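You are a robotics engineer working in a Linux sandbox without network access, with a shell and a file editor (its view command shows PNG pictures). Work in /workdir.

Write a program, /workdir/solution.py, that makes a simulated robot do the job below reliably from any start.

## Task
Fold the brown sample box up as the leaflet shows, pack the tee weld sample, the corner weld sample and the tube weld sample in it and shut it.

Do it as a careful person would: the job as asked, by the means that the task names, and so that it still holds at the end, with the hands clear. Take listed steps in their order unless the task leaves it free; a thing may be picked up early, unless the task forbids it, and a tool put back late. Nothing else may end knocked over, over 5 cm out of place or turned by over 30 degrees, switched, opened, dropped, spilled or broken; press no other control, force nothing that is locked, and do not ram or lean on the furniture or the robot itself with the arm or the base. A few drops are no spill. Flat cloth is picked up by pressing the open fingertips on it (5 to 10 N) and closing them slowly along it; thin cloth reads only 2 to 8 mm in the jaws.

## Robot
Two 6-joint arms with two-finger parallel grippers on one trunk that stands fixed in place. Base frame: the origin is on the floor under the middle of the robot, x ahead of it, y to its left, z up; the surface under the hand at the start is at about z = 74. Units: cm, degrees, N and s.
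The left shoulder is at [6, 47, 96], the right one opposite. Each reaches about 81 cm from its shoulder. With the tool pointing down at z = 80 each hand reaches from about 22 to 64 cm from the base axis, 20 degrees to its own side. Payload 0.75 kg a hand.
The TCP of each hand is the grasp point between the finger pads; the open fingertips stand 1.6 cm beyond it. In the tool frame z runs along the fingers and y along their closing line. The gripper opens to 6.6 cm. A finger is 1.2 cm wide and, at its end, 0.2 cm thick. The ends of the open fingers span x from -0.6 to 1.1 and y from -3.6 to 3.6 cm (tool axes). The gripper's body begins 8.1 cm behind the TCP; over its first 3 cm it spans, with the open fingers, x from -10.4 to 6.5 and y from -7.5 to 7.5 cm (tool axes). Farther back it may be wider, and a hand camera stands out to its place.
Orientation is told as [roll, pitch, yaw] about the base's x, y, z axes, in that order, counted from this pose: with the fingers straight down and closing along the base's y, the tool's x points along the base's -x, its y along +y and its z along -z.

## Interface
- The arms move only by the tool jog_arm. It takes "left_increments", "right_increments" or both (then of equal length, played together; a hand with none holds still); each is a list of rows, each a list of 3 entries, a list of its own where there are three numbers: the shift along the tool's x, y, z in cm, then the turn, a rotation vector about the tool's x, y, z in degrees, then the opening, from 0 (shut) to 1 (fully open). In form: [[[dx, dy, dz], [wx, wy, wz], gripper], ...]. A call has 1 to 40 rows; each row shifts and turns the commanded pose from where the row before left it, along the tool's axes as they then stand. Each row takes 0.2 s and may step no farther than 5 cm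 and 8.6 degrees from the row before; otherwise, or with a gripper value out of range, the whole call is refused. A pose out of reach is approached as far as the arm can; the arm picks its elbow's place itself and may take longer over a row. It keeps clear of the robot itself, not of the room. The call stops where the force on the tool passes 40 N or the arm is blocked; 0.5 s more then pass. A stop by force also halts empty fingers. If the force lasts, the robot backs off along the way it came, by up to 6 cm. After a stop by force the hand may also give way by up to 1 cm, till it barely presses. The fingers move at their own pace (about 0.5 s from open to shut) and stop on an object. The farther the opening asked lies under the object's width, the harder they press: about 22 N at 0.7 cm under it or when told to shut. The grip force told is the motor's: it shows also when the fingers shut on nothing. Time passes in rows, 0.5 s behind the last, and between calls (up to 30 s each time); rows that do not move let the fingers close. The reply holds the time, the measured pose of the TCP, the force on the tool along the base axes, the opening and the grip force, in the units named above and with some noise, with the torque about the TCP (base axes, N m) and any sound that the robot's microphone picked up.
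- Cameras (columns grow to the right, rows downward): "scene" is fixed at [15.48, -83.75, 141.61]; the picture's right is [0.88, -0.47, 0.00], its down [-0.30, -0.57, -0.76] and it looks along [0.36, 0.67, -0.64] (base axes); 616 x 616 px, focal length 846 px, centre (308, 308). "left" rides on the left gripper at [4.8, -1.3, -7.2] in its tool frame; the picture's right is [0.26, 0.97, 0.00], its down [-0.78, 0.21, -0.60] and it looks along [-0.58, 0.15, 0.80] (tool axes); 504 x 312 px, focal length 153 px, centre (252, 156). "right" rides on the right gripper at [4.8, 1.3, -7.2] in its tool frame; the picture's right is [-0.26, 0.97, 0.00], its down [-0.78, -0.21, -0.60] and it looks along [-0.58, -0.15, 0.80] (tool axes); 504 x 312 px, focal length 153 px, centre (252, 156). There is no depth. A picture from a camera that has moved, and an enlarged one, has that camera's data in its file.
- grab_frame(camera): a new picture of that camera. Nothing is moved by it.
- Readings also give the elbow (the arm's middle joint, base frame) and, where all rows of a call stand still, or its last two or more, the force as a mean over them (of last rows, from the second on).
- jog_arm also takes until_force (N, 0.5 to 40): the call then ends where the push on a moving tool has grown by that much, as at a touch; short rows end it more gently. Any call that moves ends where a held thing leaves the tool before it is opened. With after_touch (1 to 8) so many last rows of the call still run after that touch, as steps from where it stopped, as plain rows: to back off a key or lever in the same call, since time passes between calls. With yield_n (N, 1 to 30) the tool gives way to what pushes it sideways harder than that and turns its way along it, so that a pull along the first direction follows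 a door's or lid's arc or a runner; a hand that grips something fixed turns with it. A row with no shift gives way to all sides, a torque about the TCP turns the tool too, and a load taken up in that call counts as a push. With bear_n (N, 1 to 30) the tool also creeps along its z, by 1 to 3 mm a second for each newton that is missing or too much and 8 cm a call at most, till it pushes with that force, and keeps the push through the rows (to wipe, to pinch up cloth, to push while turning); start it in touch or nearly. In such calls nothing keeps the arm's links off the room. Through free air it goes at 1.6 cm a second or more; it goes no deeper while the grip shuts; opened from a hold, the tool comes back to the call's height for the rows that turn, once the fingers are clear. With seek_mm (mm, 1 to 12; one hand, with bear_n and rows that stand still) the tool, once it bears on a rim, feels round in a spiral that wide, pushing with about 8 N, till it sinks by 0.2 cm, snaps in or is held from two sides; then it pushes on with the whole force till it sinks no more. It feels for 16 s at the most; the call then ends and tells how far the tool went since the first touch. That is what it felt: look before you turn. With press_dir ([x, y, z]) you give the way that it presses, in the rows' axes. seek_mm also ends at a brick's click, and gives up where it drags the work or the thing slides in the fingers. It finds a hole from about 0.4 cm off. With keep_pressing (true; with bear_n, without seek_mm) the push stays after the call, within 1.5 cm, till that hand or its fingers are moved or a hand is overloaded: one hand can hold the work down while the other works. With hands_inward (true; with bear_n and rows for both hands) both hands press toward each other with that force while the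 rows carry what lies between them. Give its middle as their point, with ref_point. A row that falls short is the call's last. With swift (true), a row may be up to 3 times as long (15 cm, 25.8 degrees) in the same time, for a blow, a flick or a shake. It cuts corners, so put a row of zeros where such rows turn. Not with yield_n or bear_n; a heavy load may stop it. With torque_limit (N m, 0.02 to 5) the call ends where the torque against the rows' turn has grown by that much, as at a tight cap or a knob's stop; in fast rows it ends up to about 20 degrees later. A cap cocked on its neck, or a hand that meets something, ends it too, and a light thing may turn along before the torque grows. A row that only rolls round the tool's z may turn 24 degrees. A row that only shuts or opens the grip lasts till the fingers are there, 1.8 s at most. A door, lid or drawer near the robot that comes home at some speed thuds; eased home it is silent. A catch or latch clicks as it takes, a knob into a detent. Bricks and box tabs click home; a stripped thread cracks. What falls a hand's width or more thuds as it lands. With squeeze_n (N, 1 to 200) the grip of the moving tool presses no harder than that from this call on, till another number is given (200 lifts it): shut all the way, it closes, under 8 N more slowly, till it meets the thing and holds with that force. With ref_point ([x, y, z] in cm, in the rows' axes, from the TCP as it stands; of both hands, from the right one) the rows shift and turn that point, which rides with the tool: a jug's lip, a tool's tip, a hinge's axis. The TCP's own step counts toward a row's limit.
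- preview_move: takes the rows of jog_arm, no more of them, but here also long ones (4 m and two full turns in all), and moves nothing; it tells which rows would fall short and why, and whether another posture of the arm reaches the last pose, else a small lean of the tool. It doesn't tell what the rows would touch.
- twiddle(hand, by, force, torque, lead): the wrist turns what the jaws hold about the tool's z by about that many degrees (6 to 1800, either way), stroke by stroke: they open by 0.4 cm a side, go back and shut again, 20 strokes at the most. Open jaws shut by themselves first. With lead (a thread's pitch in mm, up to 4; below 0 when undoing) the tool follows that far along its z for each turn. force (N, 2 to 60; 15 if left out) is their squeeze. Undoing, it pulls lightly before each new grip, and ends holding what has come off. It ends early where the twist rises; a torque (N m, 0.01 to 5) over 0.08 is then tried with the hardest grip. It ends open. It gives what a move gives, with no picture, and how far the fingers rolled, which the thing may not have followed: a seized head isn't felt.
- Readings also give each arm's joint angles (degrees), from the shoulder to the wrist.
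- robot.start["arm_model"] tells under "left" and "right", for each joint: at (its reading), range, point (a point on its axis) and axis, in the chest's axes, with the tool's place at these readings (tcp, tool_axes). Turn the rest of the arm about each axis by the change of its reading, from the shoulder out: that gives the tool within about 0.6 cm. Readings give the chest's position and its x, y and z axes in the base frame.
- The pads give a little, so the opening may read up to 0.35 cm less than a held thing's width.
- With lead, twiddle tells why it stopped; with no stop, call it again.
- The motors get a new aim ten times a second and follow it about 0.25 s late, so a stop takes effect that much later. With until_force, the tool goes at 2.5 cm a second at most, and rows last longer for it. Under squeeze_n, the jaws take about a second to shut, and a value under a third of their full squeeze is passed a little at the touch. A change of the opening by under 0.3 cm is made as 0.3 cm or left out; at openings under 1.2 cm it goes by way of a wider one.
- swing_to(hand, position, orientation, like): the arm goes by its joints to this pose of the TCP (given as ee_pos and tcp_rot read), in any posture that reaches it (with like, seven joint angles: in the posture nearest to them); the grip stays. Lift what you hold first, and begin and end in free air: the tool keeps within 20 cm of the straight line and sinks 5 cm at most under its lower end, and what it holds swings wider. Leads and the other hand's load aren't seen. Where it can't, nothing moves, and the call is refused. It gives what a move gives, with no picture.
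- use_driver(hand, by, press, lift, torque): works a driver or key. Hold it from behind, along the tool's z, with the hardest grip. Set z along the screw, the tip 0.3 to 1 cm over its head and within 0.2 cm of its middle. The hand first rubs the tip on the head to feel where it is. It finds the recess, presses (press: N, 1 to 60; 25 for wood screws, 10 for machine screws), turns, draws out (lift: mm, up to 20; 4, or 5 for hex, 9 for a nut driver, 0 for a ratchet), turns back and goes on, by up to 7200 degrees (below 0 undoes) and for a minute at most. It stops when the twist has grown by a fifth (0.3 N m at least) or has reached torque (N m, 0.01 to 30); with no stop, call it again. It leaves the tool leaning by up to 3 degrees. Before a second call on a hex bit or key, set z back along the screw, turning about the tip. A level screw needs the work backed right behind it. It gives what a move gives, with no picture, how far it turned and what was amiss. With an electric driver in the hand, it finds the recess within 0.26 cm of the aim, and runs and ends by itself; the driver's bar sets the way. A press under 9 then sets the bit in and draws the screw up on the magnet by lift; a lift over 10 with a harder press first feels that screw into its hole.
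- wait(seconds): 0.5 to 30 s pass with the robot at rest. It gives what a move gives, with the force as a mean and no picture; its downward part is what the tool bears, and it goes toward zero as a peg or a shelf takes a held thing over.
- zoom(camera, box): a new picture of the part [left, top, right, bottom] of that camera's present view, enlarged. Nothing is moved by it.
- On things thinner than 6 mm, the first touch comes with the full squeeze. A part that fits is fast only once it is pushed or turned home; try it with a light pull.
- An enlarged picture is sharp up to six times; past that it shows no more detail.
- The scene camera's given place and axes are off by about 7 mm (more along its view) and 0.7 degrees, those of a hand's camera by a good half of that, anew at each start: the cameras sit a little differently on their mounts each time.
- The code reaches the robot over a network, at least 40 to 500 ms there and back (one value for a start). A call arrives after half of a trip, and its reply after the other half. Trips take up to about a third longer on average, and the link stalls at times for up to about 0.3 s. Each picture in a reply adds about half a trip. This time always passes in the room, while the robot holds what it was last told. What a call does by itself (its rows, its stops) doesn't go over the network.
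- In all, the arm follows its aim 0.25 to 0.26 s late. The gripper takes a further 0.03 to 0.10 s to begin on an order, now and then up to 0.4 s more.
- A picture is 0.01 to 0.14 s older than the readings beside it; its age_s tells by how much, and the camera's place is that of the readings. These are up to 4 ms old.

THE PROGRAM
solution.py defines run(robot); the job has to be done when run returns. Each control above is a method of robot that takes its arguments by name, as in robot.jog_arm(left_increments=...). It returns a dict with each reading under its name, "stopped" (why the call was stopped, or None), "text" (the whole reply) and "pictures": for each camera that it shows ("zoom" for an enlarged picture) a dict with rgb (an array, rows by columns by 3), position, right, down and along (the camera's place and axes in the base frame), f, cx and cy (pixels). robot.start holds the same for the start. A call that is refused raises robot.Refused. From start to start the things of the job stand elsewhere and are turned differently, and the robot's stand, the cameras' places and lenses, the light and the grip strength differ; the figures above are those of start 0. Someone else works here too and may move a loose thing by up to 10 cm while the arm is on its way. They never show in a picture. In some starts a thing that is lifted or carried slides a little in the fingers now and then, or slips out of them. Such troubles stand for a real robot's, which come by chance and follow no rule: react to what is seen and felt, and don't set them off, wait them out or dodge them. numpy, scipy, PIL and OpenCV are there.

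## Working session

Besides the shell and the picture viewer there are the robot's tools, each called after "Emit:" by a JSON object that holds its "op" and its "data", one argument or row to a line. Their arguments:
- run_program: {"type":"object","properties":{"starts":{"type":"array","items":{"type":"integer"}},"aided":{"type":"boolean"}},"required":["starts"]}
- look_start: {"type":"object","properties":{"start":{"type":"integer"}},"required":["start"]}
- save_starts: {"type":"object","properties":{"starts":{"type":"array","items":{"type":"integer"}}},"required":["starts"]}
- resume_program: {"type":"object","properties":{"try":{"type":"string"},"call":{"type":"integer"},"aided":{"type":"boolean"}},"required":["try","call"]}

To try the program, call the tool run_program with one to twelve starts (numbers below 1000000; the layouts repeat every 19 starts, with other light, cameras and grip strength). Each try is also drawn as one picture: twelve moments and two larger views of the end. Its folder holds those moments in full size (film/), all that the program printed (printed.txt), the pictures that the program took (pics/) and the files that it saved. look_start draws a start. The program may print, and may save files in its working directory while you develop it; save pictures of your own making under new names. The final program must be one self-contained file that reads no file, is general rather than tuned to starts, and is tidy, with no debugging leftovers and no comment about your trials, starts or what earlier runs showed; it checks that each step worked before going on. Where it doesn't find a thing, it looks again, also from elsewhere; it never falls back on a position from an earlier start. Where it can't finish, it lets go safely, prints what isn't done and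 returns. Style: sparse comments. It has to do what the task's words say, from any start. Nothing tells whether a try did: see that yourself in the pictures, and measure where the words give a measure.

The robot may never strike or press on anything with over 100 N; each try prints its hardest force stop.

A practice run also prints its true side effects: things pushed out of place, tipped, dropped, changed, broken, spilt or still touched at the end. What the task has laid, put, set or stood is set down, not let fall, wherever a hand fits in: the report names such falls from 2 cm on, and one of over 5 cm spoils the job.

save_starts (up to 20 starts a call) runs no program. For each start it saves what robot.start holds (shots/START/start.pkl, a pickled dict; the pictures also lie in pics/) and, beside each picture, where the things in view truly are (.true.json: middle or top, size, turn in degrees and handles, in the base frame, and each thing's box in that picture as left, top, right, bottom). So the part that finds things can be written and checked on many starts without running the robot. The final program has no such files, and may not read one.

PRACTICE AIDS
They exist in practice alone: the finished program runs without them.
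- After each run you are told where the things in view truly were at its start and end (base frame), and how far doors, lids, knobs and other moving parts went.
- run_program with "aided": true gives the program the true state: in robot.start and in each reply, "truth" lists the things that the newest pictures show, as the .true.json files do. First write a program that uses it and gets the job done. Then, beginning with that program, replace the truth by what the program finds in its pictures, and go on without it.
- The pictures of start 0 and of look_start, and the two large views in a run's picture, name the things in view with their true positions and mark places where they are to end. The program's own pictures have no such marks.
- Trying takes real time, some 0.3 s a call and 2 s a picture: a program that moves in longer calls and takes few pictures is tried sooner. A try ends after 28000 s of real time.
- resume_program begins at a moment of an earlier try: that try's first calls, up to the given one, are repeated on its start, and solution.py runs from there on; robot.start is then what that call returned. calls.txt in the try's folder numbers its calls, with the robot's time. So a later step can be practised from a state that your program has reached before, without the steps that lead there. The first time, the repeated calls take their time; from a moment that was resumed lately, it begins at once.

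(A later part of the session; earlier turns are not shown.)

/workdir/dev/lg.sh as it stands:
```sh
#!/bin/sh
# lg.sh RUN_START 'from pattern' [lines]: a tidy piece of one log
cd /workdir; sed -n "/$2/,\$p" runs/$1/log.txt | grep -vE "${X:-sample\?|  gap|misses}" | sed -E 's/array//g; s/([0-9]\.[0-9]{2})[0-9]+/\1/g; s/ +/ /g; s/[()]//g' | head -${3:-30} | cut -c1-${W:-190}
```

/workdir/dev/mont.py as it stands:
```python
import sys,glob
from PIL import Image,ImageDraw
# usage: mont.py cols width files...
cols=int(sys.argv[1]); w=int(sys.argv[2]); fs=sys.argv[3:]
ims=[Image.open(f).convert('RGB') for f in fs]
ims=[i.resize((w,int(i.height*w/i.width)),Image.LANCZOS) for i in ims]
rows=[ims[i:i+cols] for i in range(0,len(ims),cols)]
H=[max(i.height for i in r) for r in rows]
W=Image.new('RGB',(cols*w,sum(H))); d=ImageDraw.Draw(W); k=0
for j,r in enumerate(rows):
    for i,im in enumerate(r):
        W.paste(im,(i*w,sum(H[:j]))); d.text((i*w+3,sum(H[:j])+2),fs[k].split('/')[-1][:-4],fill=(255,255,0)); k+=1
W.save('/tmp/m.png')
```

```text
truly, at the start (base frame, cm): brown sample box middle [38.4, 4.3, 74.1], turned -46.0 degrees; tee weld sample middle [28.0, 19.1, 75.0], turned 24.0 degrees; brown sample box inside top [38.5, 4.4, 74.3], turned -46.0 degrees; corner weld sample middle [24.0, 27.9, 75.0], turned 164.0 degrees; tube weld sample middle [53.9, -16.9, 75.0], turned 83.0 degrees; brown sample box inner wall middle [29.7, -4.2, 74.1], turned to 0.0 degrees (shut 90.0, open 0.0); brown sample box wall top middle [31.3, -2.6, 74.1], turned to -0.0 degrees (shut 90.0, open 0.0); brown sample box right front ear middle [40.5, -9.1, 74.1], turned to -0.0 degrees (shut 90.0, open 0.0); brown sample box front wall middle [32.9, -1.0, 74.1], turned to -0.0 degrees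 (shut 90.0, open 0.0); brown sample box right side middle [46.1, -3.8, 74.1], turned to 0.0 degrees (shut 90.0, open 0.0); brown sample box left lid wing middle [42.2, 21.9, 74.1], turned to 0.0 degrees (shut 90.0, open 0.0); brown sample box left back ear middle [36.2, 17.5, 74.1], turned to 0.0 degrees (shut 90.0, open 0.0); brown sample box left front ear middle [25.1, 6.9, 74.1], turned to -0.0 degrees (shut 90.0, open 0.0); brown sample box lid middle [49.0, 14.5, 74.1], turned to -0.0 degrees (shut 90.0, open 0.0); brown sample box lid flap middle [53.8, 19.1, 74.1], turned to 0.0 degrees (shut 90.0, open 0.0); brown sample box right back ear middle [51.5, 1.5, 74.1], turned to 0.0 degrees (shut 90.0, open 0.0)
truly, at the end (base frame, cm): brown sample box middle [33.5, -1.8, 74.1], turned -35.0 degrees; brown sample box inside top [33.6, -1.7, 74.3], turned -35.0 degrees; brown sample box right front ear middle [35.9, -10.1, 76.0], turned to 89.5 degrees (shut 90.0, open 0.0); brown sample box wall top middle [30.4, -6.2, 78.1], turned to 80.8 degrees (shut 90.0, open 0.0); brown sample box front wall middle [30.2, -6.5, 76.1], turned to 89.3 degrees (shut 90.0, open 0.0); brown sample box inner wall middle [30.6, -5.9, 76.2], turned to 98.1 degrees (shut 90.0, open 0.0); brown sample box lid flap middle [30.9, -5.5, 75.9], turned to 82.8 degrees (shut 90.0, open 0.0); brown sample box right side middle [40.9, -7.1, 76.1], turned to 91.1 degrees (shut 90.0, open 0.0); brown sample box left lid wing middle [26.8, 3.5, 76.3], turned to 99.0 degrees (shut 90.0, open 0.0); brown sample box left side middle [26.0, 3.4, 76.1], turned to 90.6 degrees (shut 90.0, open 0.0); brown sample box right lid wing middle [40.7, -6.3, 76.3], turned to 99.3 degrees (shut 90.0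, open 0.0); brown sample box lid middle [33.9, -1.3, 77.7], turned to 96.6 degrees (shut 90.0, open 0.0); brown sample box back wall middle [36.8, 2.9, 76.1], turned to 87.1 degrees (shut 90.0, open 0.0)
truly, parts that move: brown sample box inner wall turns from 90 (shut) to 0 (open) degrees: 0 at the start, -1.5 to 102.2 on the way, 98.1 at the end; brown sample box wall top turns from 90 (shut) to 0 (open) degrees: -0 at the start, -0 to 98.1 on the way, 80.8 at the end; brown sample box right front ear turns from 90 (shut) to 0 (open) degrees: -0 at the start, -70.4 to 172 on the way, 89.5 at the end; brown sample box front wall turns from 90 (shut) to 0 (open) degrees: -0 at the start, -0.1 to 91.2 on the way, 89.3 at the end; brown sample box right side turns from 90 (shut) to 0 (open) degrees: 0 at the start, -0.1 to 157.7 on the way, 91.1 at the end; brown sample box left lid wing turns from 90 (shut) to 0 (open) degrees: 0 at the start, 0 to 171.7 on the way, 99 at the end; brown sample box left back ear turns from 90 (shut) to 0 (open) degrees: 0 at the start, -73.4 to 172 on the way, 93.6 at the end; brown sample box left front ear turns from 90 (shut) to 0 (open) degrees: -0 at the start, -73.5 to 172 on the way, 89.5 at the end

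start 27: the program ran to its end; ended at 676 s after 451 calls; force stops 0; side effects: none; picture: runs/087_start27/film.png
truly, at the start (base frame, cm): brown sample box middle [36.2, -3.8, 74.1], turned -35.0 degrees; tee weld sample middle [39.6, 24.8, 75.0], turned -35.0 degrees; brown sample box inside top [36.3, -3.6, 74.3], turned -35.0 degrees; corner weld sample middle [23.7, 20.0, 75.0], turned 99.0 degrees; tube weld sample middle [62.7, -18.0, 75.0], turned 59.0 degrees; brown sample box left lid wing middle [36.6, 14.3, 74.1], turned to 0.0 degrees (shut 90.0, open 0.0); brown sample box left back ear middle [31.5, 8.8, 74.1], turned to 0.0 degrees (shut 90.0, open 0.0); brown sample box left side middle [27.1, 2.7, 74.1], turned to 0.0 degrees (shut 90.0, open 0.0); brown sample box lid middle [44.7, 8.2, 74.1], turned to -0.0 degrees (shut 90.0, open 0.0); brown sample box back wall middle [40.6, 2.5, 74.1], turned to -0.0 degrees (shut 90.0, open 0.0); brown sample box inner wall middle [29.1, -13.7, 74.1], turned to -0.0 degrees (shut 90.0, open 0.0); brown sample box wall top middle [30.4, -11.8, 74.1], turned to -0.0 degrees (shut 90.0, open 0.0); brown sample box front wall middle [31.7, -10.0, 74.1], turned to -0.0 degrees (shut 90.0, open 0.0); brown sample box lid flap middle [48.6, 13.7, 74.1], turned to 0.0 degrees (shut 90.0, open 0.0); brown sample box left front ear middle [22.6, -3.7, 74.1], turned to -0.0 degrees (shut 90.0, open 0.0); brown sample box right front ear middle [40.7, -16.5, 74.1], turned to -0.0 degrees (shut 90.0, open 0.0)
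truly, at the end (base frame, cm): brown sample box middle [33.2, -2.1, 74.1], turned -35.0 degrees; brown sample box inside top [33.2, -1.9, 74.3], turned -35.0 degrees; brown sample box right front ear middle [35.7, -10.3, 76.1], turned to 89.5 degrees (shut 90.0, open 0.0); brown sample box wall top middle [30.1, -6.5, 78.1], turned to 80.0 degrees (shut 90.0, open 0.0); brown sample box front wall middle [29.9, -6.7, 76.1], turned to 89.3 degrees (shut 90.0, open 0.0); brown sample box inner wall middle [30.3, -6.2, 76.3], turned to 98.8 degrees (shut 90.0, open 0.0); brown sample box right side middle [40.7, -7.3, 76.1], turned to 89.8 degrees (shut 90.0, open 0.0); brown sample box right lid wing middle [40.5, -6.5, 76.3], turned to 97.2 degrees (shut 90.0, open 0.0); brown sample box left lid wing middle [26.4, 3.2, 76.3], turned to 95.3 degrees (shut 90.0, open 0.0); brown sample box left side middle [25.6, 3.1, 76.1], turned to 90.4 degrees (shut 90.0, open 0.0); brown sample box lid middle [33.5, -1.5, 77.7], turned to 96.3 degrees (shut 90.0, open 0.0); brown sample box back wall middle [36.4, 2.7, 76.1], turned to 87.1 degrees (shut 90.0, open 0.0); sample box leaflet middle [68.1, 24.0, 87.3], turned -33.0 degrees
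truly, parts that move: brown sample box left lid wing turns from 90 (shut) to 0 (open) degrees: 0 at the start, 0 to 170.1 on the way, 95.3 at the end; brown sample box left back ear turns from 90 (shut) to 0 (open) degrees: 0 at the start, -62.3 to 172 on the way, 95.8 at the end; brown sample box left side turns from 90 (shut) to 0 (open) degrees: 0 at the start, 0 to 155.3 on the way, 90.4 at the end; brown sample box lid turns from 90 (shut) to 0 (open) degrees: -0 at the start, -1.8 to 96.5 on the way, 96.3 at the end; brown sample box back wall turns from 90 (shut) to 0 (open) degrees: -0 at the start, -0.6 to 90.9 on the way, 87.1 at the end; brown sample box inner wall turns from 90 (shut) to 0 (open) degrees: -0 at the start, -0 to 108.9 on the way, 98.8 at the end; brown sample box wall top turns from 90 (shut) to 0 (open) degrees: -0 at the start, -0 to 95.7 on the way, 80 at the end; brown sample box front wall turns from 90 (shut) to 0 (open) degrees: -0 at the start, -0.2 to 91.1 on the way, 89.3 at the end

start 29: the program ran to its end; ended at 83 s after 52 calls; force stops 0; side effects: none; picture: runs/087_start29/film.png
truly, at the start (base frame, cm): brown sample box middle [40.6, 12.9, 74.1], turned -64.0 degrees; tee weld sample middle [35.9, 34.5, 75.0], turned 124.0 degrees; brown sample box inside top [40.7, 13.0, 74.3], turned -64.0 degrees; corner weld sample middle [24.6, 31.6, 75.0], turned -96.0 degrees; tube weld sample middle [52.8, -5.5, 75.0], turned -95.0 degrees; brown sample box inner wall middle [29.6, 7.6, 74.1], turned to 0.0 degrees (shut 90.0, open 0.0); brown sample box wall top middle [31.6, 8.6, 74.1], turned to -0.0 degrees (shut 90.0, open 0.0); brown sample box front wall middle [33.7, 9.6, 74.1],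 turned to -0.0 degrees (shut 90.0, open 0.0); brown sample box right front ear middle [38.4, -0.5, 74.1], turned to -0.0 degrees (shut 90.0, open 0.0); brown sample box right side middle [45.4, 2.9, 74.1], turned to 0.0 degrees (shut 90.0, open 0.0); brown sample box left front ear middle [28.8, 19.5, 74.1], turned to -0.0 degrees (shut 90.0, open 0.0); brown sample box left side middle [35.7, 22.9, 74.1], turned to 0.0 degrees (shut 90.0, open 0.0); brown sample box back wall middle [47.4, 16.2, 74.1], turned to -0.0 degrees (shut 90.0, open 0.0); brown sample box right back ear middle [52.2, 6.2, 74.1], turned to 0.0 degrees (shut 90.0, open 0.0); brown sample box left back ear middle [42.5, 26.2, 74.1], turned to 0.0 degrees (shut 90.0, open 0.0); brown sample box lid middle [53.8, 19.3, 74.1], turned to -0.0 degrees (shut 90.0, open 0.0)
truly, at the end (base frame, cm): brown sample box middle [40.6, 12.9, 74.1], turned -64.0 degrees; tee weld sample middle [35.9, 34.5, 75.0], turned 124.0 degrees; brown sample box inside top [40.7, 13.0, 74.3], turned -64.0 degrees; corner weld sample middle [24.6, 31.6, 75.0], turned -96.0 degrees; tube weld sample middle [52.8, -5.5, 75.0], turned -95.0 degrees; brown sample box left side middle [35.7, 22.9, 74.1], turned to 0.0 degrees (shut 90.0, open 0.0); brown sample box left front ear middle [28.8, 19.5, 74.1], turned to -0.0 degrees (shut 90.0, open 0.0); brown sample box left back ear middle [42.5, 26.2, 74.1], turned to 0.0 degrees (shut 90.0, open 0.0); brown sample box left lid wing middle [49.7, 28.5, 74.1], turned to 0.0 degrees (shut 90.0, open 0.0); brown sample box front wall middle [33.7, 9.6, 74.1], turned to -0.0 degrees (shut 90.0, open 0.0); brown sample box wall top middle [31.6, 8.6, 74.1], turned to -0.0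 degrees (shut 90.0, open 0.0); brown sample box inner wall middle [29.6, 7.6, 74.1], turned to 0.0 degrees (shut 90.0, open 0.0); brown sample box back wall middle [47.4, 16.2, 74.1], turned to -0.0 degrees (shut 90.0, open 0.0); brown sample box lid middle [53.8, 19.3, 74.1], turned to -0.0 degrees (shut 90.0, open 0.0); sample box leaflet middle [62.1, 42.7, 87.3], turned -39.0 degrees; brown sample box lid flap middle [59.8, 22.2, 74.1], turned to 0.0 degrees (shut 90.0, open 0.0)
truly, parts that move: brown sample box inner wall turns from 90 (shut) to 0 (open) degrees: 0 at the start, 0 to 0 on the way, 0 at the end; brown sample box wall top turns from 90 (shut) to 0 (open) degrees: -0 at the start, -0 to -0 on the way, -0 at the end; brown sample box front wall turns from 90 (shut) to 0 (open) degrees: -0 at the start, -0 to -0 on the way, -0 at the end; brown sample box right front ear turns from 90 (shut) to 0 (open) degrees: -0 at the start, -0 to -0 on the way, -0 at the end; brown sample box right side turns from 90 (shut) to 0 (open) degrees: 0 at the start, 0 to 0 on the way, 0 at the end; brown sample box left front ear turns from 90 (shut) to 0 (open) degrees: -0 at the start, -0 to -0 on the way, -0 at the end; brown sample box left side turns from 90 (shut) to 0 (open) degrees: 0 at the start, 0 to 0 on the way, 0 at the end; brown sample box back wall turns from 90 (shut) to 0 (open) degrees: -0 at the start, -0 to -0 on the way, -0 at the end

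start 33: the program did not end by itself; ended at 59 s after 33 calls; force stops 0; side effects: none; picture: runs/087_start33/film.png
truly, at the start (base frame, cm): brown sample box middle [39.4, -1.7, 74.1], turned 58.0 degrees; tee weld sample middle [52.8, 22.2, 75.0], turned 81.0 degrees; brown sample box inside top [39.3, -1.6, 74.3], turned 58.0 degrees; corner weld sample middle [34.3, 20.8, 75.0], turned 90.0 degrees; tube weld sample middle [44.7, -22.8, 75.0], turned 49.0 degrees; brown sample box left side middle [33.6, -11.2, 74.1], turned to 0.0 degrees (shut 90.0, open 0.0); brown sample box left back ear middle [27.2, -7.2, 74.1], turned to 0.0 degrees (shut 90.0, open 0.0); brown sample box left front ear middle [40.2, -15.2, 74.1], turned to 0.0 degrees (shut 90.0, open 0.0); brown sample box back wall middle [32.9, 2.3, 74.1], turned to -0.0 degrees (shut 90.0, open 0.0); brown sample box front wall middle [45.9, -5.7, 74.1], turned to -0.0 degrees (shut 90.0, open 0.0); brown sample box left lid wing middle [21.4, -2.5, 74.1], turned to 0.0 degrees (shut 90.0, open 0.0); brown sample box wall top middle [47.9, -6.9, 74.1], turned to -0.0 degrees (shut 90.0, open 0.0); brown sample box right lid wing middle [32.0, 14.7, 74.1], turned to 0.0 degrees (shut 90.0, open 0.0); brown sample box inner wall middle [49.8, -8.1, 74.1], turned to -0.0 degrees (shut 90.0, open 0.0); brown sample box lid middle [26.9, 6.0, 74.1], turned to -0.0 degrees (shut 90.0, open 0.0); brown sample box right back ear middle [38.8, 11.7, 74.1], turned to 0.0 degrees (shut 90.0, open 0.0)
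truly, at the end (base frame, cm): brown sample box middle [39.4, -1.7, 74.1], turned 58.0 degrees; tee weld sample middle [54.4, 28.6, 75.0], turned 79.0 degrees; brown sample box inside top [39.3, -1.6, 74.3], turned 58.0 degrees; corner weld sample middle [34.3, 20.8, 75.0], turned 90.0 degrees; tube weld sample middle [44.7, -22.8, 75.0], turned 49.0 degrees; brown sample box right lid wing middle [32.0, 14.7, 74.1], turned to 0.0 degrees (shut 90.0, open 0.0); brown sample box left front ear middle [40.2, -15.2, 74.1], turned to 0.0 degrees (shut 90.0, open 0.0); brown sample box left side middle [33.6, -11.2, 74.1], turned to 0.0 degrees (shut 90.0, open 0.0); brown sample box right back ear middle [38.8, 11.7, 74.1], turned to 0.0 degrees (shut 90.0, open 0.0); brown sample box lid flap middle [21.2, 9.5, 74.1], turned to -0.0 degrees (shut 90.0, open 0.0); brown sample box left back ear middle [27.2, -7.2, 74.1], turned to 0.0 degrees (shut 90.0, open 0.0); brown sample box lid middle [26.9, 6.0, 74.1], turned to -0.0 degrees (shut 90.0, open 0.0); brown sample box right side middle [45.3, 7.7, 74.1], turned to 0.0 degrees (shut 90.0, open 0.0); brown sample box back wall middle [32.9, 2.3, 74.1], turned to -0.0 degrees (shut 90.0, open 0.0); brown sample box left lid wing middle [21.4, -2.5, 74.1], turned to 0.0 degrees (shut 90.0, open 0.0); brown sample box front wall middle [45.9, -5.7, 74.1], turned to -0.0 degrees (shut 90.0, open 0.0)
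truly, parts that move: brown sample box left side turns from 90 (shut) to 0 (open) degrees: 0 at the start, 0 to 0 on the way, 0 at the end; brown sample box left back ear turns from 90 (shut) to 0 (open) degrees: 0 at the start, 0 to 0 on the way, 0 at the end; brown sample box left front ear turns from 90 (shut) to 0 (open) degrees: 0 at the start, 0 to 0 on the way, 0 at the end; brown sample box back wall turns from 90 (shut) to 0 (open) degrees: -0 at the start, -0 to -0 on the way, -0 at the end; brown sample box front wall turns from 90 (shut) to 0 (open) degrees: -0 at the start, -0 to -0 on the way, -0 at the end; brown sample box left lid wing turns from 90 (shut) to 0 (open) degrees: 0 at the start, 0 to 0 on the way, 0 at the end; brown sample box wall top turns from 90 (shut) to 0 (open) degrees: -0 at the start, -0 to -0 on the way, -0 at the end; brown sample box right lid wing turns from 90 (shut) to 0 (open) degrees: 0 at the start, 0 to 0 on the way, 0 at the end
```

```bash
cd /workdir
for s in 24 33 29; do echo "== $s"; tail -c 600 runs/087_start$s/printed.txt; grep -v "sample?" runs/087_start$s/log.txt | tail -12 | sed -E 's/array//g; s/([0-9]\.[0-9]{2})[0-9]+/\1/g; s/ +/ /g' | cut -c1-200; done; grep -hE "TROUBLE|STOP" runs/087_start{19,21,22,23,25,27}/log.txt | cut -c1-120; free -m
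```

```text
== 24
leaflet [ 0.9 64. 26.5 74. -48. ]
survey 8 0.0
calibrated 13.93 of 168 [ 0.23 -0.72 1.19 -1.34 -1.14 -3.41 -0.37 -0.16 0.04 -0.22 -0.13 -0.42 0.63 0.05 0.38 -1.68 -0.36 -0.17 0.55 0.4 -0.12 -0.05 -0.33 0.14 0.06 -0.04 1. ]
 spotted #21 t=29 tee [ 26.7 12.8 166. ] err[ -0.2 0.1 180. ] tube [ 53.9 -20.5 8. ] err[-0.1 -0.1 88. ] corner [32.5 22.9 50. ] err[ 0. 0.1 -2. ]
place ears ((1.82), ([ 37.5, -5. , -42. ]))
place front ((0.78), ([ 43.5, 1. , -42. ]))
place roll ((1.83), ([ 43.5, 1. , -42. ]))
place back ((2.0), ([ 38., 0., -36.]))
place leaves ((1.63), ([ 32.5, -6. , -42. ]))
place lid ((2.0), ([ 35., -1., -33.]))
CHECKPOINT survey #21 t=29 real 68
STEP put the tee sample aside 0
== 33
place back ((2.0), ([ 38., 0., -36.]))
place leaves ((1.63), ([ 32.5, -6. , -42. ]))
place lid ((2.0), ([ 35., -1., -33.]))
CHECKPOINT survey #21 t=26 real 67
STEP put the tee sample aside 0
transfer tee ('left', ((((31.08), (-1.36), (21.77)), []), 180, (0, 0)))
 spotted #25 t=46 tee [52.9 22.2 80. ] err[ 0.1 0. -1. ]
 gap 0.0
TROUBLE put the tee sample aside the tee sample is not in the jaws
 snap #28 t=52 [39.5 -1.7 58.2] err[ 0.1 -0. 0.2]
 look #33 t=58 385/2 [39.5 -1.7 58.3] err[ 0.1 -0. 0.3]
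STEP put the tee sample aside 1
== 29
 snap #37 t=69 [ 40.6 13.3 -63.5] err[-0. 0.4 0.5]
 look #41 t=73 648/6 [ 40.6 13.3 -63.6] err[-0. 0.4 0.4]
STEP put the tube sample aside 4
TROUBLE put the tube sample aside no hand can move the tube sample
 snap #42 t=73 [ 40.6 13.3 -63.6] err[-0. 0.4 0.4]
 look #46 t=77 649/7 [ 40.6 13.3 -63.6] err[-0. 0.4 0.4]
STEP put the tube sample aside 5
TROUBLE put the tube sample aside no hand can move the tube sample
 snap #47 t=77 [ 40.6 13.3 -63.6] err[-0. 0.4 0.4]
 look #51 t=82 647/8 [ 40.6 13.3 -63.6] err[-0. 0.4 0.4]
GAVE UP could not put the tube sample aside
 snap #52 t=82 [ 40.6 13.3 -63.6] err[-0. 0.4 0.4]
  STOP 189 stopped in row 21 (left hand): the held thing left the tool; the commanded pose is now the measured one
  STOP 146 stopped in row 24 (left hand): the held thing left the tool; the commanded pose is now the measured one
  STOP 228 stopped in row 24 (left hand): the held thing left the tool; the commanded pose is now the measured one
  STOP 265 stopped in row 24 (right hand): the held thing left the tool; the commanded pose is now the measured one
  STOP 147 stopped in row 23 (left hand): the held thing left the tool; the commanded pose is now the measured one
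  STOP 162 stopped in row 24 (left hand): the held thing left the tool; the commanded pose is now the measured one
TROUBLE fold the wings and the flap the hands cannot get at the box
               total        used        free      shared  buff/cache   available
Mem:            3984         374        3340          13         498        3610
Swap:              0           0           0
```

```bash
cd /workdir && dmesg 2>/dev/null | tail -3 | cut -c1-200; X='sample\?|  gap|misses|snap|share' W=200 dev/lg.sh 087_start20 'CHECKPOINT raised' 42
```

```text
CHECKPOINT raised #240 t=392 real 465
STEP lock the front wall 0
 look #244 t=395 427/5 ls=87/84 rs=91/84 lfe=96/92 rfe=96/92 lbe=95/97 rbe=87/92 fw=33/27 wt=20/38 iw=16/1 [ 43.8 1. -41.3] err[ 0.1 -0.8 -1.3]
 STOP 248 stopped in row 10 right hand: the force on the tool passed its limit at 40 N the readings are from after the stop; t
TROUBLE lock the front wall a hand was stopped: stopped in row 10 right hand: the force on the tool passed its limit at 40 N the readings are from after the stop; the commanded pose is now the measure
 look #255 t=415 683/16 ls=91/90 rs=91 lfe=96/92 rfe=96/92 lbe=94/97 rbe=87 fw=39/33 wt=47/58 iw=9/2 [ 45.9 3.2 -41.6] err[ 0.1 -0.9 -0.6]
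drag {'left': [ 0., 17.], 'right': [-0., -3.]} [ 43.5 1. -42. ]
 look #259 t=421 427/0 ls=95/90 rs=91/90 lfe=97/92 rfe=96/92 lbe=93 rbe=87 fw=39/33 wt=48/58 iw=9/2 [ 45.8 3.2 -41.5] err[ 0. -0.9 -0.5]
 look #269 t=433 427/3 ls=94/90 rs=91/90 lfe=97/92 rfe=96/92 lbe=92 rbe=87 fw=33/32 wt=49/56 iw=10/1 [ 43.7 1.3 -42.2] err[-0. -0.8 -1.2]
STEP lock the front wall 1
 look #273 t=439 416/25 ls=95/90 rs=91/90 lfe=97/92 rfe=96/92 lbe=91/97 rbe=90/92 fw=34/32 wt=47/56 iw=9/1 [ 43.5 1.5 -42.9] err[-0.2 -0.6 -1.9]
 look #278 t=446 422/34 ls=97/91 rs=90/90 lfe=97/92 rfe=96/93 lbe=90/97 rbe=90/92 fw=34/32 wt=47/56 iw=9/1 [ 43.4 1.6 -42.8] err[-0.2 -0.6 -1.8]
 look #282 t=451 467/18 ls=95/91 rs=91/90 lfe=97/92 rfe=96/93 lbe=90/97 rbe=91/92 fw=37/32 wt=44/56 iw=7/1 [ 43.6 1.4 -42.4] err[ 0. -0.8 -1.4]
 STOP 292 stopped in row 2 right hand: the force on the tool passed its limit at 40 N the readings are from after the stop; th
TROUBLE lock the front wall a hand was stopped: stopped in row 2 right hand: the force on the tool passed its limit at 40 N the readings are from after the stop; the commanded pose is now the measured
 look #299 t=477 285/320 ls=90/87 rs=92 lfe=97/92 rfe=96/93 lbe=90/95 rbe=91 fw=93/44 wt=17/58 iw=6/1 [ 44.2 1.6 -40.8] err[-1.7 -3. -0.8]
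 look #299 t=477 WIDE 606/9 ls=91/87 rs=91 lfe=97/92 rfe=95/93 lbe=91/95 rbe=91 fw=43/44 wt=51/58 iw=13/1 [ 46. 3.7 -40.9] err[ 0.1 -0.9 -0.9]
drag {'left': [-0., 3.]} [ 44.73 2.36 -41.45]
 look #303 t=486 490/4 ls=89/87 rs=91/90 lfe=97/92 rfe=95/93 lbe=91/95 rbe=91/92 fw=41/44 wt=50/58 iw=12/1 [ 46.1 3.8 -40.9] err[ 0.2 -0.8 -0.9]
 look #313 t=498 619/8 ls=90/87 rs=91/90 lfe=97/92 rfe=95/92 lbe=91/95 rbe=91/92 fw=41/42 wt=49/58 iw=12/1 [ 44.2 2. -41.1] err[ 0. -0.8 -1.1]
STEP lock the front wall 2
 look #317 t=503 464/5 ls=90/87 rs=97/90 lfe=95/92 rfe=94/92 lbe=92/95 rbe=89/92 fw=41/42 wt=50/58 iw=12/1 [ 44.2 2. -41.3] err[-0. -0.8 -1.3]
 look #322 t=510 466/4 ls=93/92 rs=97/90 lfe=94/92 rfe=92/93 lbe=93/95 rbe=89/92 fw=41/42 wt=50/58 iw=12/1 [ 44.2 2. -41.4] err[-0. -0.7 -1.4]
 look #326 t=517 609/13 ls=95/92 rs=92/90 lfe=94/92 rfe=92/93 lbe=93/95 rbe=89/92 fw=41/42 wt=50/58 iw=11/1 [ 44.3 1.9 -41.3] err[ 0.1 -0.8 -1.3]
 STOP 336 stopped in row 2 right hand: the force on the tool passed its limit at 40 N the readings are from after the stop; th
TROUBLE lock the front wall a hand was stopped: stopped in row 2 right hand: the force on the tool passed its limit at 40 N the readings are from after the stop; the commanded pose is now the measured
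 look #342 t=540 621/7 ls=90/85 rs=92 lfe=94/92 rfe=92/93 lbe=93/94 rbe=89 fw=43/44 wt=50/59 iw=14/2 [ 45. 3. -40.7] err[ 0.1 -0.8 -0.7]
STEP lock the front wall 3
 look #346 t=545 544/15 ls=92/85 rs=91/90 lfe=94/92 rfe=92/93 lbe=94/94 rbe=89/92 fw=43/44 wt=53/59 iw=10/2 [ 44.9 3.2 -41. ] err[-0. -0.6 -1. ]
 look #351 t=552 523/9 ls=98/91 rs=85/90 lfe=94/92 rfe=92/93 lbe=94/94 rbe=89/92 fw=43/44 wt=56/59 iw=6/2 [ 44.5 3.2 -43.6] err[-0.2 -0.6 -1.6]
TROUBLE lock the front wall the hands cannot get at the box
 look #358 t=562 593/6 ls=95/91 rs=86 lfe=94/92 rfe=92/93 lbe=94/94 rbe=89 fw=43/44 wt=56/59 iw=7/2 [ 44.7 3. -43.3] err[ 0. -0.8 -1.3]
place roll 1.52, [ 41.7 , 1.48, -43.28]
drag {'left': [-6., 17.], 'right': [6., 3.]} [ 41.7 1.48 -43.28]
 look #362 t=568 556/3 ls=94 rs=84/90 lfe=94 rfe=92/93 lbe=94/94 rbe=89/92 fw=44/44 wt=55/59 iw=8/2 [ 44.7 3. -43.1] err[-0. -0.8 -1.1]
 look #372 t=579 584/2 ls=94 rs=84/90 lfe=94/92 rfe=92/92 lbe=94/94 rbe=89/92 fw=43/42 wt=54/59 iw=7/2 [ 41.7 1.6 -43.8] err[-0. -0.8 -0.8]
STEP lock the front wall 4
 look #376 t=584 391/9 ls=96/91 rs=88/90 lfe=94/92 rfe=92/92 lbe=93/94 rbe=90/92 fw=42/42 wt=55/59 iw=8/2 [ 41.6 1.8 -44.3] err[-0.1 -0.6 -1.3]
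 look #381 t=591 405/6 ls=91/91 rs=97/90 lfe=94/92 rfe=92/93 lbe=92/94 rbe=89/92 fw=41/42 wt=55/59 iw=8/2 [ 41.5 2. -45. ] err[-0.1 -0.5 -1. ]
 look #385 t=596 579/7 ls=92/91 rs=95/90 lfe=94/92 rfe=92/93 lbe=91/94 rbe=90/92 fw=43/42 wt=54/59 iw=8/2 [ 41.6 1.8 -44.9] err[-0. -0.7 -0.9]
 STOP 395 stopped in row 2 right hand: the force on the tool passed its limit at 41 N the readings are from after the stop; th
TROUBLE lock the front wall a hand was stopped: stopped in row 2 right hand: the force on the tool passed its limit at 41 N the readings are from after the stop; the commanded pose is now the measured
```

```bash
cd /workdir && X='sample\?|  gap|misses' W=200 dev/lg.sh 087_start20 'STEP raise the front' 16; for s in 19 21 22 23 25 27; do echo == $s; X='sample\?|  gap|misses|look|share|table|lifted' W=150 dev/lg.sh 087_start$s 'STEP raise the front' 3 | tail -n +2| sed -E 's/(ls|rs|lfe|rfe|lbe|rbe)=[0-9/-]+ //g'; done; grep calibrated runs/087_start20/log.txt | tr -s ' ' | cut -c1-260; ls runs/087_start20/pics | grep -E "^2(3[0-9]|4[0-9]|5[0-9]).*png" | tr '\n' ' '
```

```text
STEP raise the front wall 0
share 2.18, 'right', Plane2.0, -1, 0,, 2, 4, 40, 30, 315
 look #224 t=363 331/1 ls=86/84 rs=89/84 lfe=96/92 rfe=96/92 lbe=94/97 rbe=87/92 [ 43.3 0.3 -41.3] err[-0. -0.7 -1.3]
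table 0.07 0.5 edge [8.3 0.06]
 snap #232 t=380 lifted ls=86/84 rs=89/84 lfe=96/92 rfe=96/92 lbe=94/97 rbe=87/92 wt=0/5 iw=0/-1 [ 43.5 1. -41.3] err[-0.1 -0.6 -1.3]
 snap #236 t=389 peak ls=86/84 rs=89/84 lfe=96/92 rfe=96/92 lbe=94/97 rbe=87/92 fw=0/59 wt=0/74 iw=0/10 [ 43.6 1.2 -41.3] err[-0.1 -0.6 -1.3]
 look #240 t=392 365/3 ls=86/84 rs=91/84 lfe=96/92 rfe=96/92 lbe=94/97 rbe=87/92 fw=30/27 wt=22/38 iw=19/1 [ 43.8 1. -41.2] err[ 0.1 -0.8 -1.2]
CHECKPOINT raised #240 t=392 real 465
STEP lock the front wall 0
share 1.65, 'right', Plane-2.0, -1, -20,, 2, 4, 40, 30, 315
 look #244 t=395 427/5 ls=87/84 rs=91/84 lfe=96/92 rfe=96/92 lbe=95/97 rbe=87/92 fw=33/27 wt=20/38 iw=16/1 [ 43.8 1. -41.3] err[ 0.1 -0.8 -1.3]
 snap #247 t=404 over ls=87/88 rs=91/88 lfe=96/89 rfe=96/89 lbe=95/97 rbe=87/92 fw=33/60 wt=20/103 iw=16/1 [ 43.8 1.1 -41.3] err[ 0.1 -0.7 -1.3]
 STOP 248 stopped in row 10 right hand: the force on the tool passed its limit at 40 N the readings are from after the stop; t
TROUBLE lock the front wall a hand was stopped: stopped in row 10 right hand: the force on the tool passed its limit at 40 N the readings are from after the stop; the commanded pose is now the measure
 snap #249 t=407 ls=87/90 rs=91/90 lfe=96/98 rfe=96/98 lbe=95/97 rbe=87/92 fw=33/65 wt=20/104 iw=16/2 [ 43.8 1.1 -41.3] err[ 0.1 -0.8 -1.3]
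 look #255 t=415 683/16 ls=91/90 rs=91 lfe=96/92 rfe=96/92 lbe=94/97 rbe=87 fw=39/33 wt=47/58 iw=9/2 [ 45.9 3.2 -41.6] err[ 0.1 -0.9 -0.6]
== 19
 snap #331 t=548 peak fw=0/91 wt=0/24 iw=0/9 [ 37.5 -4.2 317.2] err[ 0.6 -0.4 -0.8]
CHECKPOINT raised #335 t=551 real 664
== 21
 snap #276 t=403 peak fw=0/92 wt=0/20 iw=0/8 [ 43.8 2.1 -42.1] err[ 0.3 -0.3 -1.1]
CHECKPOINT raised #280 t=406 real 510
== 22
 snap #222 t=418 peak fw=0/91 wt=0/26 iw=0/7 [ 40.5 -1.5 -42.4] err[-0. 0.9 2.6]
CHECKPOINT raised #226 t=421 real 504
== 23
 snap #316 t=538 peak wt=0/17 iw=0/-2 [ 43.9 3.6 317.8] err[ 0.1 0.3 -0.2]
STEP raise the front wall 1
== 25
 snap #246 t=471 peak wt=0/2 [ 44.5 2.5 -48.5] err[-0.1 0.1 -0.5]
STEP raise the front wall 1
== 27
 snap #224 t=336 peak fw=0/91 wt=0/22 iw=0/7 [ 39.3 -1.5 -43.1] err[-0.2 -0.2 -0.1]
CHECKPOINT raised #228 t=339 real 437
calibrated 19.21 of 168 [ 0.05 -0.63 0.85 -3.28 -2.69 -1.91 -0.27 -0.23 0.15 0.74 -0.29 -0.26 -1. 0.25 -0.86 -0.25 4.43 4.8 0.51 0.57 -0.4 0.13 0.06 0.2 0.77 -3.05 -2.2 ]
calibrated 15.14 of 210 [ 0.03 -0.62 0.74 -3.27 -2.63 -1.94 -0.28 -0.23 0.15 0.7 -0.2 -0.26 -1.02 0.21 -0.77 -0.34 4.31 4.83 0.52 0.56 -0.4 0.07 0.12 0.2 0.04 -0.03 -0.01 0.07 0. -0.39]
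230_scene.png 233_left.png 234_right.png 235_scene.png 243_left.png 244_right.png 245_scene.png 247_left.png 248_right.png 249_scene.png 257_zoom.png 
```

```bash
cd /workdir && ls runs/087_start20/pics | grep -E "zoom.png" | tr '\n' ' ' | cut -c1-400; echo; for s in 23 25; do echo == $s; X='sample\?|  gap|misses' W=150 dev/lg.sh 087_start$s 'STEP raise the front' 16 | sed -E 's/(ls|rs|lfe|rfe|lbe|rbe)=[0-9/-]+ //g' | sed '/CHECKPOINT/q'; done; python3 dev/mont.py 4 400 runs/087_start20/pics/{257,26[0-9],27[0-9]}_zoom.png 2>&1 | tail -1
```

```text
127_zoom.png 138_zoom.png 159_zoom.png 168_zoom.png 186_zoom.png 198_zoom.png 212_zoom.png 226_zoom.png 257_zoom.png 262_zoom.png 273_zoom.png 275_zoom.png 313_zoom.png 315_zoom.png 317_zoom.png 319_zoom.png 358_zoom.png 360_zoom.png 362_zoom.png 364_zoom.png 379_zoom.png 417_zoom.png 419_zoom.png 421_zoom.png 423_zoom.png 432_zoom.png 

== 23
STEP raise the front wall 0
share 2.24, 'right', Plane2.0, -1, 0,, 2, 4, 40, 30, 315
 look #304 t=510 326/3 [ 43.7 2.7 317.8] err[ 0.2 0.2 -0.2]
table -0.06 0.5 edge [ 8.16 -0.08]
 snap #312 t=527 lifted wt=0/4 iw=0/-1 [ 43.8 3.5 317.8] err[ 0.1 0.4 -0.2]
 snap #316 t=538 peak wt=0/17 iw=0/-2 [ 43.9 3.6 317.8] err[ 0.1 0.3 -0.2]
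 look #320 t=541 324/0 fw=3/0 wt=6/17 iw=0/-2 [ 44. 3.5 318.1] err[0.2 0.2 0.1]
STEP raise the front wall 1
share 2.05, 'right', Plane2.0, -1, 0,, 2, 4, 40, 30, 315
 look #324 t=544 274/4 fw=2/0 wt=6/17 iw=1/-2 [ 44. 3.5 317.9] err[ 0.2 0.2 -0.1]
table -0.05 0.5 edge [ 7.78 -0.04]
 snap #330 t=559 lifted fw=2/26 wt=6/36 iw=1/7 bw=0/5 [ 44. 3.6 317.9] err[ 0.2 0.2 -0.1] TILT 
 snap #334 t=569 peak fw=2/88 wt=6/36 iw=1/7 [ 44. 3.6 317.9] err[ 0.2 0.2 -0.1]
 look #338 t=573 308/1 fw=41/44 wt=19/19 iw=8/2 [ 44.1 3.7 318.3] err[0.3 0.3 0.3]
CHECKPOINT raised #338 t=573 real 718
== 25
STEP raise the front wall 0
share 1.60, 'right', Plane2.0, -1, 0,, 2, 4, 40, 30, 315
 look #234 t=440 361/6 [ 43.9 1.2 -48.5] err[ 0. -0.1 -0.5]
table -0.02 0.5 edge [ 8.37 -0.01]
 snap #242 t=461 lifted wt=0/2 iw=0/-1 [ 44.5 2.5 -48.5] err[-0.1 0.1 -0.5]
 snap #246 t=471 peak wt=0/2 [ 44.5 2.5 -48.5] err[-0.1 0.1 -0.5]
 look #250 t=475 391/2 wt=1/2 iw=0/-2 [ 44.6 2.3 -48.2] err[-0. -0.1 -0.2]
STEP raise the front wall 1
share 1.63, 'right', Plane2.0, -1, 0,, 2, 4, 40, 30, 315
 look #254 t=479 332/5 wt=1/2 iw=0/-2 [ 44.6 2.3 -48.4] err[-0. -0.1 -0.4]
table -0.03 0.5 edge [ 8.31 -0.02]
 snap #260 t=494 lifted fw=0/4 wt=1/10 [ 45.1 2.9 -48.4] err[ 0. -0.1 -0.4]
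 snap #264 t=505 peak fw=0/91 wt=1/29 iw=0/8 [ 45.2 2.9 -48.4] err[ 0.1 -0.1 -0.4]
 look #268 t=509 387/3 fw=46/47 wt=11/13 iw=7/2 [ 45.2 2.9 -48. ] err[ 0.1 -0.1 -0. ]
CHECKPOINT raised #268 t=509 real 593
```

View /tmp/m.png

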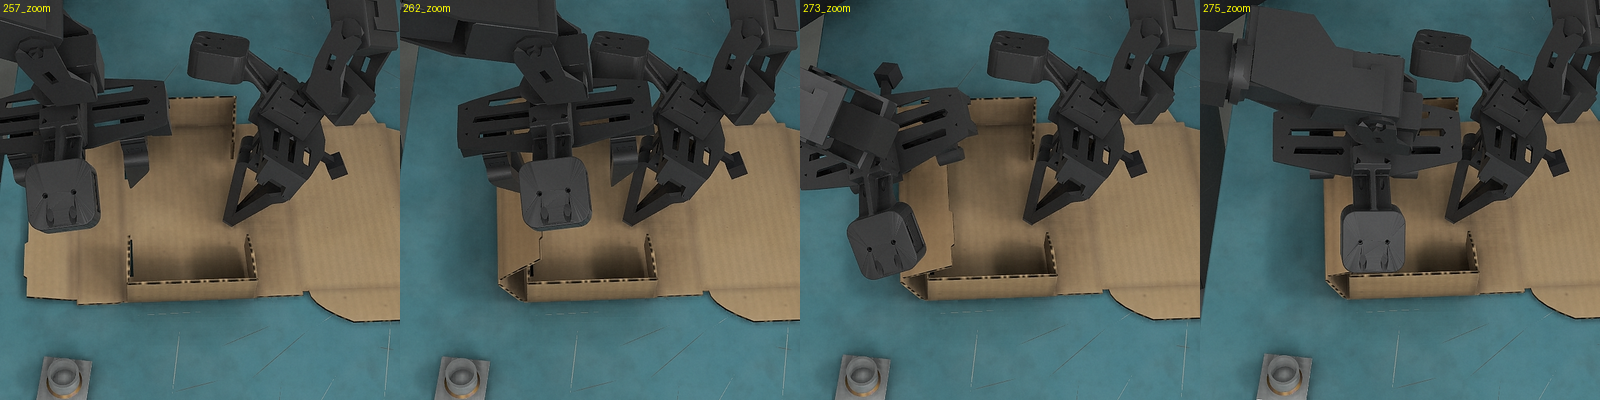

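```bash
cd /workdir && grep -E "snap|share" runs/087_start20/log.txt | sed -n '/#249/,$p' | sed -E 's/(lbe|rbe)=[0-9/-]+ //g; s/array//g; s/([0-9]\.[0-9]{2})[0-9]+/\1/g; s/ +/ /g; s/[()]//g' | grep -v "^share.*, 'left', [0-9]" | cut -c1-150 | head -24; for s in 19 21 22 23 25 27; do echo == $s; X='sample\?|  gap|misses|look|CHECK' W=130 dev/lg.sh 087_start$s 'STEP lock the front' 12 | sed -E 's/(lbe|rbe|ls|rs)=[0-9/-]+ //g; s/\[.*//' | sed '/STEP raise/q' | grep -E "snap|Plane|STEP lock" ; done; python3 dev/mont.py 4 400 runs/087_start20/pics/{358,360,362,364}_zoom.png 2>&1 | tail -1
```

```text
 snap #249 t=407 ls=87/90 rs=91/90 lfe=96/98 rfe=96/98 fw=33/65 wt=20/104 iw=16/2 [ 43.8 1.1 -41.3] err[ 0.1 -0.8 -1.3]
share 2.98, 'right', 315, 30, -45, 270, 30, 45
share 1.50, 'right', Plane2.0, -1, -20,, 2, 4, 40, 60, 315
 snap #287 t=463 over ls=95/83 rs=91/90 lfe=97/92 rfe=96/93 fw=37/57 wt=44/102 iw=7/0 [ 43.1 1.8 -42.4] err[-0.5 -0.4 -1.4]
 snap #289 t=466 down 3.44 ls=95/86 rs=91/90 lfe=97/119 rfe=96/93 fw=37/77 wt=44/100 iw=7/-3 [ 43.2 1.8 -42.4] err[-0.4 -0.5 -1.4]
 snap #291 t=467 down 3.44 ls=95/86 rs=91/90 lfe=97/121 rfe=96/93 fw=37/78 wt=44/101 iw=7/-4 [ 43.2 1.8 -42.4] err[-0.4 -0.5 -1.4]
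 snap #293 t=469 ls=95/87 rs=91/90 lfe=97/119 rfe=96/93 fw=37/79 wt=44/97 iw=7/1 [ 43.2 1.8 -42.4] err[-0.4 -0.5 -1.4]
share 2.48, 'right', 90, 30, -45, 270, 30, -45
share 0.59, 'right', Plane2.0, 1, 10,, -2, 4, 40, 60, 45
 snap #331 t=529 over ls=95/91 rs=92/90 lfe=94/92 rfe=92/88 fw=41/66 wt=50/104 iw=11/2 [ 44.3 2.3 -41.3] err[ 0.2 -0.5 -1.3]
 snap #333 t=532 down 3.3 ls=95/91 rs=92/90 lfe=94/115 rfe=92/128 fw=41/77 wt=50/101 iw=11/1 [ 44.3 2.3 -41.3] err[ 0.1 -0.6 -1.3]
 snap #335 t=533 down 3.29 ls=95/91 rs=92/90 lfe=94/117 rfe=92/130 fw=41/77 wt=50/101 iw=11/1 [ 44.3 2.3 -41.3] err[ 0.1 -0.6 -1.3]
 snap #337 t=534 ls=95/91 rs=92/90 lfe=94/94 rfe=92/95 fw=41/79 wt=50/88 iw=11/1 [ 44.3 2.3 -41.3] err[ 0.1 -0.6 -1.3]
share 1.43, 'right', 0, 30, -45, 225, 30, 45
 snap #352 t=552 ls=98/91 rs=85/90 lfe=94/92 rfe=92/93 fw=43/44 wt=56/59 iw=6/2 [ 44.5 3.2 -43.6] err[-0.2 -0.6 -1.6]
share 3.0, 'right', 270, 30, -45, 270, 30, -45
share 1.28, 'right', Plane2.0, 1, -20,, -2, 4, 26, 30, 315
 snap #390 t=606 over ls=92/91 rs=95/90 lfe=94/92 rfe=92/93 fw=43/72 wt=54/59 iw=8/1 [ 41.3 2.3 -44.9] err[-0.2 -0.4 -0.9]
 snap #392 t=610 down 3.16 ls=92/91 rs=95/89 lfe=94/112 rfe=92/112 fw=43/92 wt=54/63 iw=8/1 [ 41.4 2.3 -44.9] err[-0.2 -0.4 -1.9]
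 snap #394 t=611 down 3.15 ls=92/91 rs=95/89 lfe=94/112 rfe=92/112 fw=43/92 wt=54/63 iw=8/1 [ 41.4 2.3 -44.9] err[-0.2 -0.4 -1.9]
 snap #396 t=613 ls=92/91 rs=95/89 lfe=94/97 rfe=92/97 fw=43/91 wt=54/63 iw=8/1 [ 41.4 2.3 -44.9] err[-0.2 -0.4 -1.9]
 snap #405 t=625 ls=93/91 rs=94 lfe=94/92 rfe=92/92 fw=52/52 wt=39/59 iw=25/1 [ 43.6 3.9 -44.1] err[ 0. -0.8 -1.1]
== 19
STEP lock the front wall 0
share 3.0, 'right', Plane2.0, -1, -20,, 2, 4, 40, 30, 315
 snap #342 t=563 over lfe=97/94 rfe=96/94 fw=45/88 wt=6/70 iw=14/11 
 snap #344 t=566 down 0.13 lfe=97/89 rfe=96/89 fw=45/87 wt=6/94 iw=14/45 
 snap #346 t=569 closed 0.85 lfe=97/90 rfe=96/90 fw=45/90 wt=6/70 iw=14/110 bw=0/1 
== 21
STEP lock the front wall 0
share 1.07, 'right', Plane-2.0, -1, -20,, 2, 4, 40, 30, 315
 snap #287 t=416 over lfe=98/99 rfe=95/98 fw=42/91 wt=9/61 iw=9/12 
 snap #289 t=419 down -0.03 lfe=98/94 rfe=95/93 fw=42/91 wt=9/98 iw=9/39 
 snap #291 t=421 closed 0.85 lfe=98/90 rfe=95/90 fw=42/90 wt=9/70 iw=9/110 
== 22
STEP lock the front wall 0
share 2.89, 'right', Plane2.0, -1, -20,, 2, 4, 40, 30, 225
 snap #233 t=434 over lfe=97/94 rfe=96/94 fw=47/90 wt=8/67 iw=6/11 
 snap #235 t=437 down 0.01 lfe=97/90 rfe=96/90 fw=47/88 wt=8/98 iw=6/37 
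 snap #237 t=440 closed 0.87 lfe=97/90 rfe=96/90 fw=47/90 wt=8/70 iw=6/110 
== 23
STEP lock the front wall 0
share 2.15, 'right', Plane2.0, -1, -20,, -2, 4, 26, 0, 0
 snap #362 t=610 over lfe=95/94 rfe=96/98 fw=44/90 wt=14/66 iw=1/11 
 snap #364 t=613 down 0.15 lfe=95/92 rfe=96/92 fw=44/89 wt=14/98 iw=1/36 
 snap #366 t=616 closed 0.84 lfe=95/90 rfe=96/90 fw=44/90 wt=14/70 iw=1/110 bw=0/1 
== 25
STEP lock the front wall 0
share 0.31, 'right', Plane2.0, 1, -20,, 2, 4, 40, 30, 315
 snap #275 t=526 over lfe=96/97 rfe=96/97 fw=46/91 wt=10/65 iw=8/11 
 snap #277 t=530 down 0.04 lfe=96/91 rfe=96/91 fw=46/88 wt=10/97 iw=8/42 
 snap #279 t=533 closed 2.0 lfe=96/90 rfe=96/90 fw=46/88 wt=10/82 iw=8/82 bw=0/2 
== 27
STEP lock the front wall 0
share 2.71, 'right', Plane2.0, -1, -20,, 2, 4, 40, 30, 315
 snap #235 t=349 over lfe=96/95 rfe=95/96 fw=40/90 wt=16/66 iw=5/12 
 snap #237 t=352 down -0.11 lfe=96/90 rfe=95/89 fw=40/88 wt=16/96 iw=5/45 
 snap #239 t=354 closed 0.88 lfe=96/90 rfe=95/90 fw=40/90 wt=16/71 iw=5/109 bw=0/2 
```

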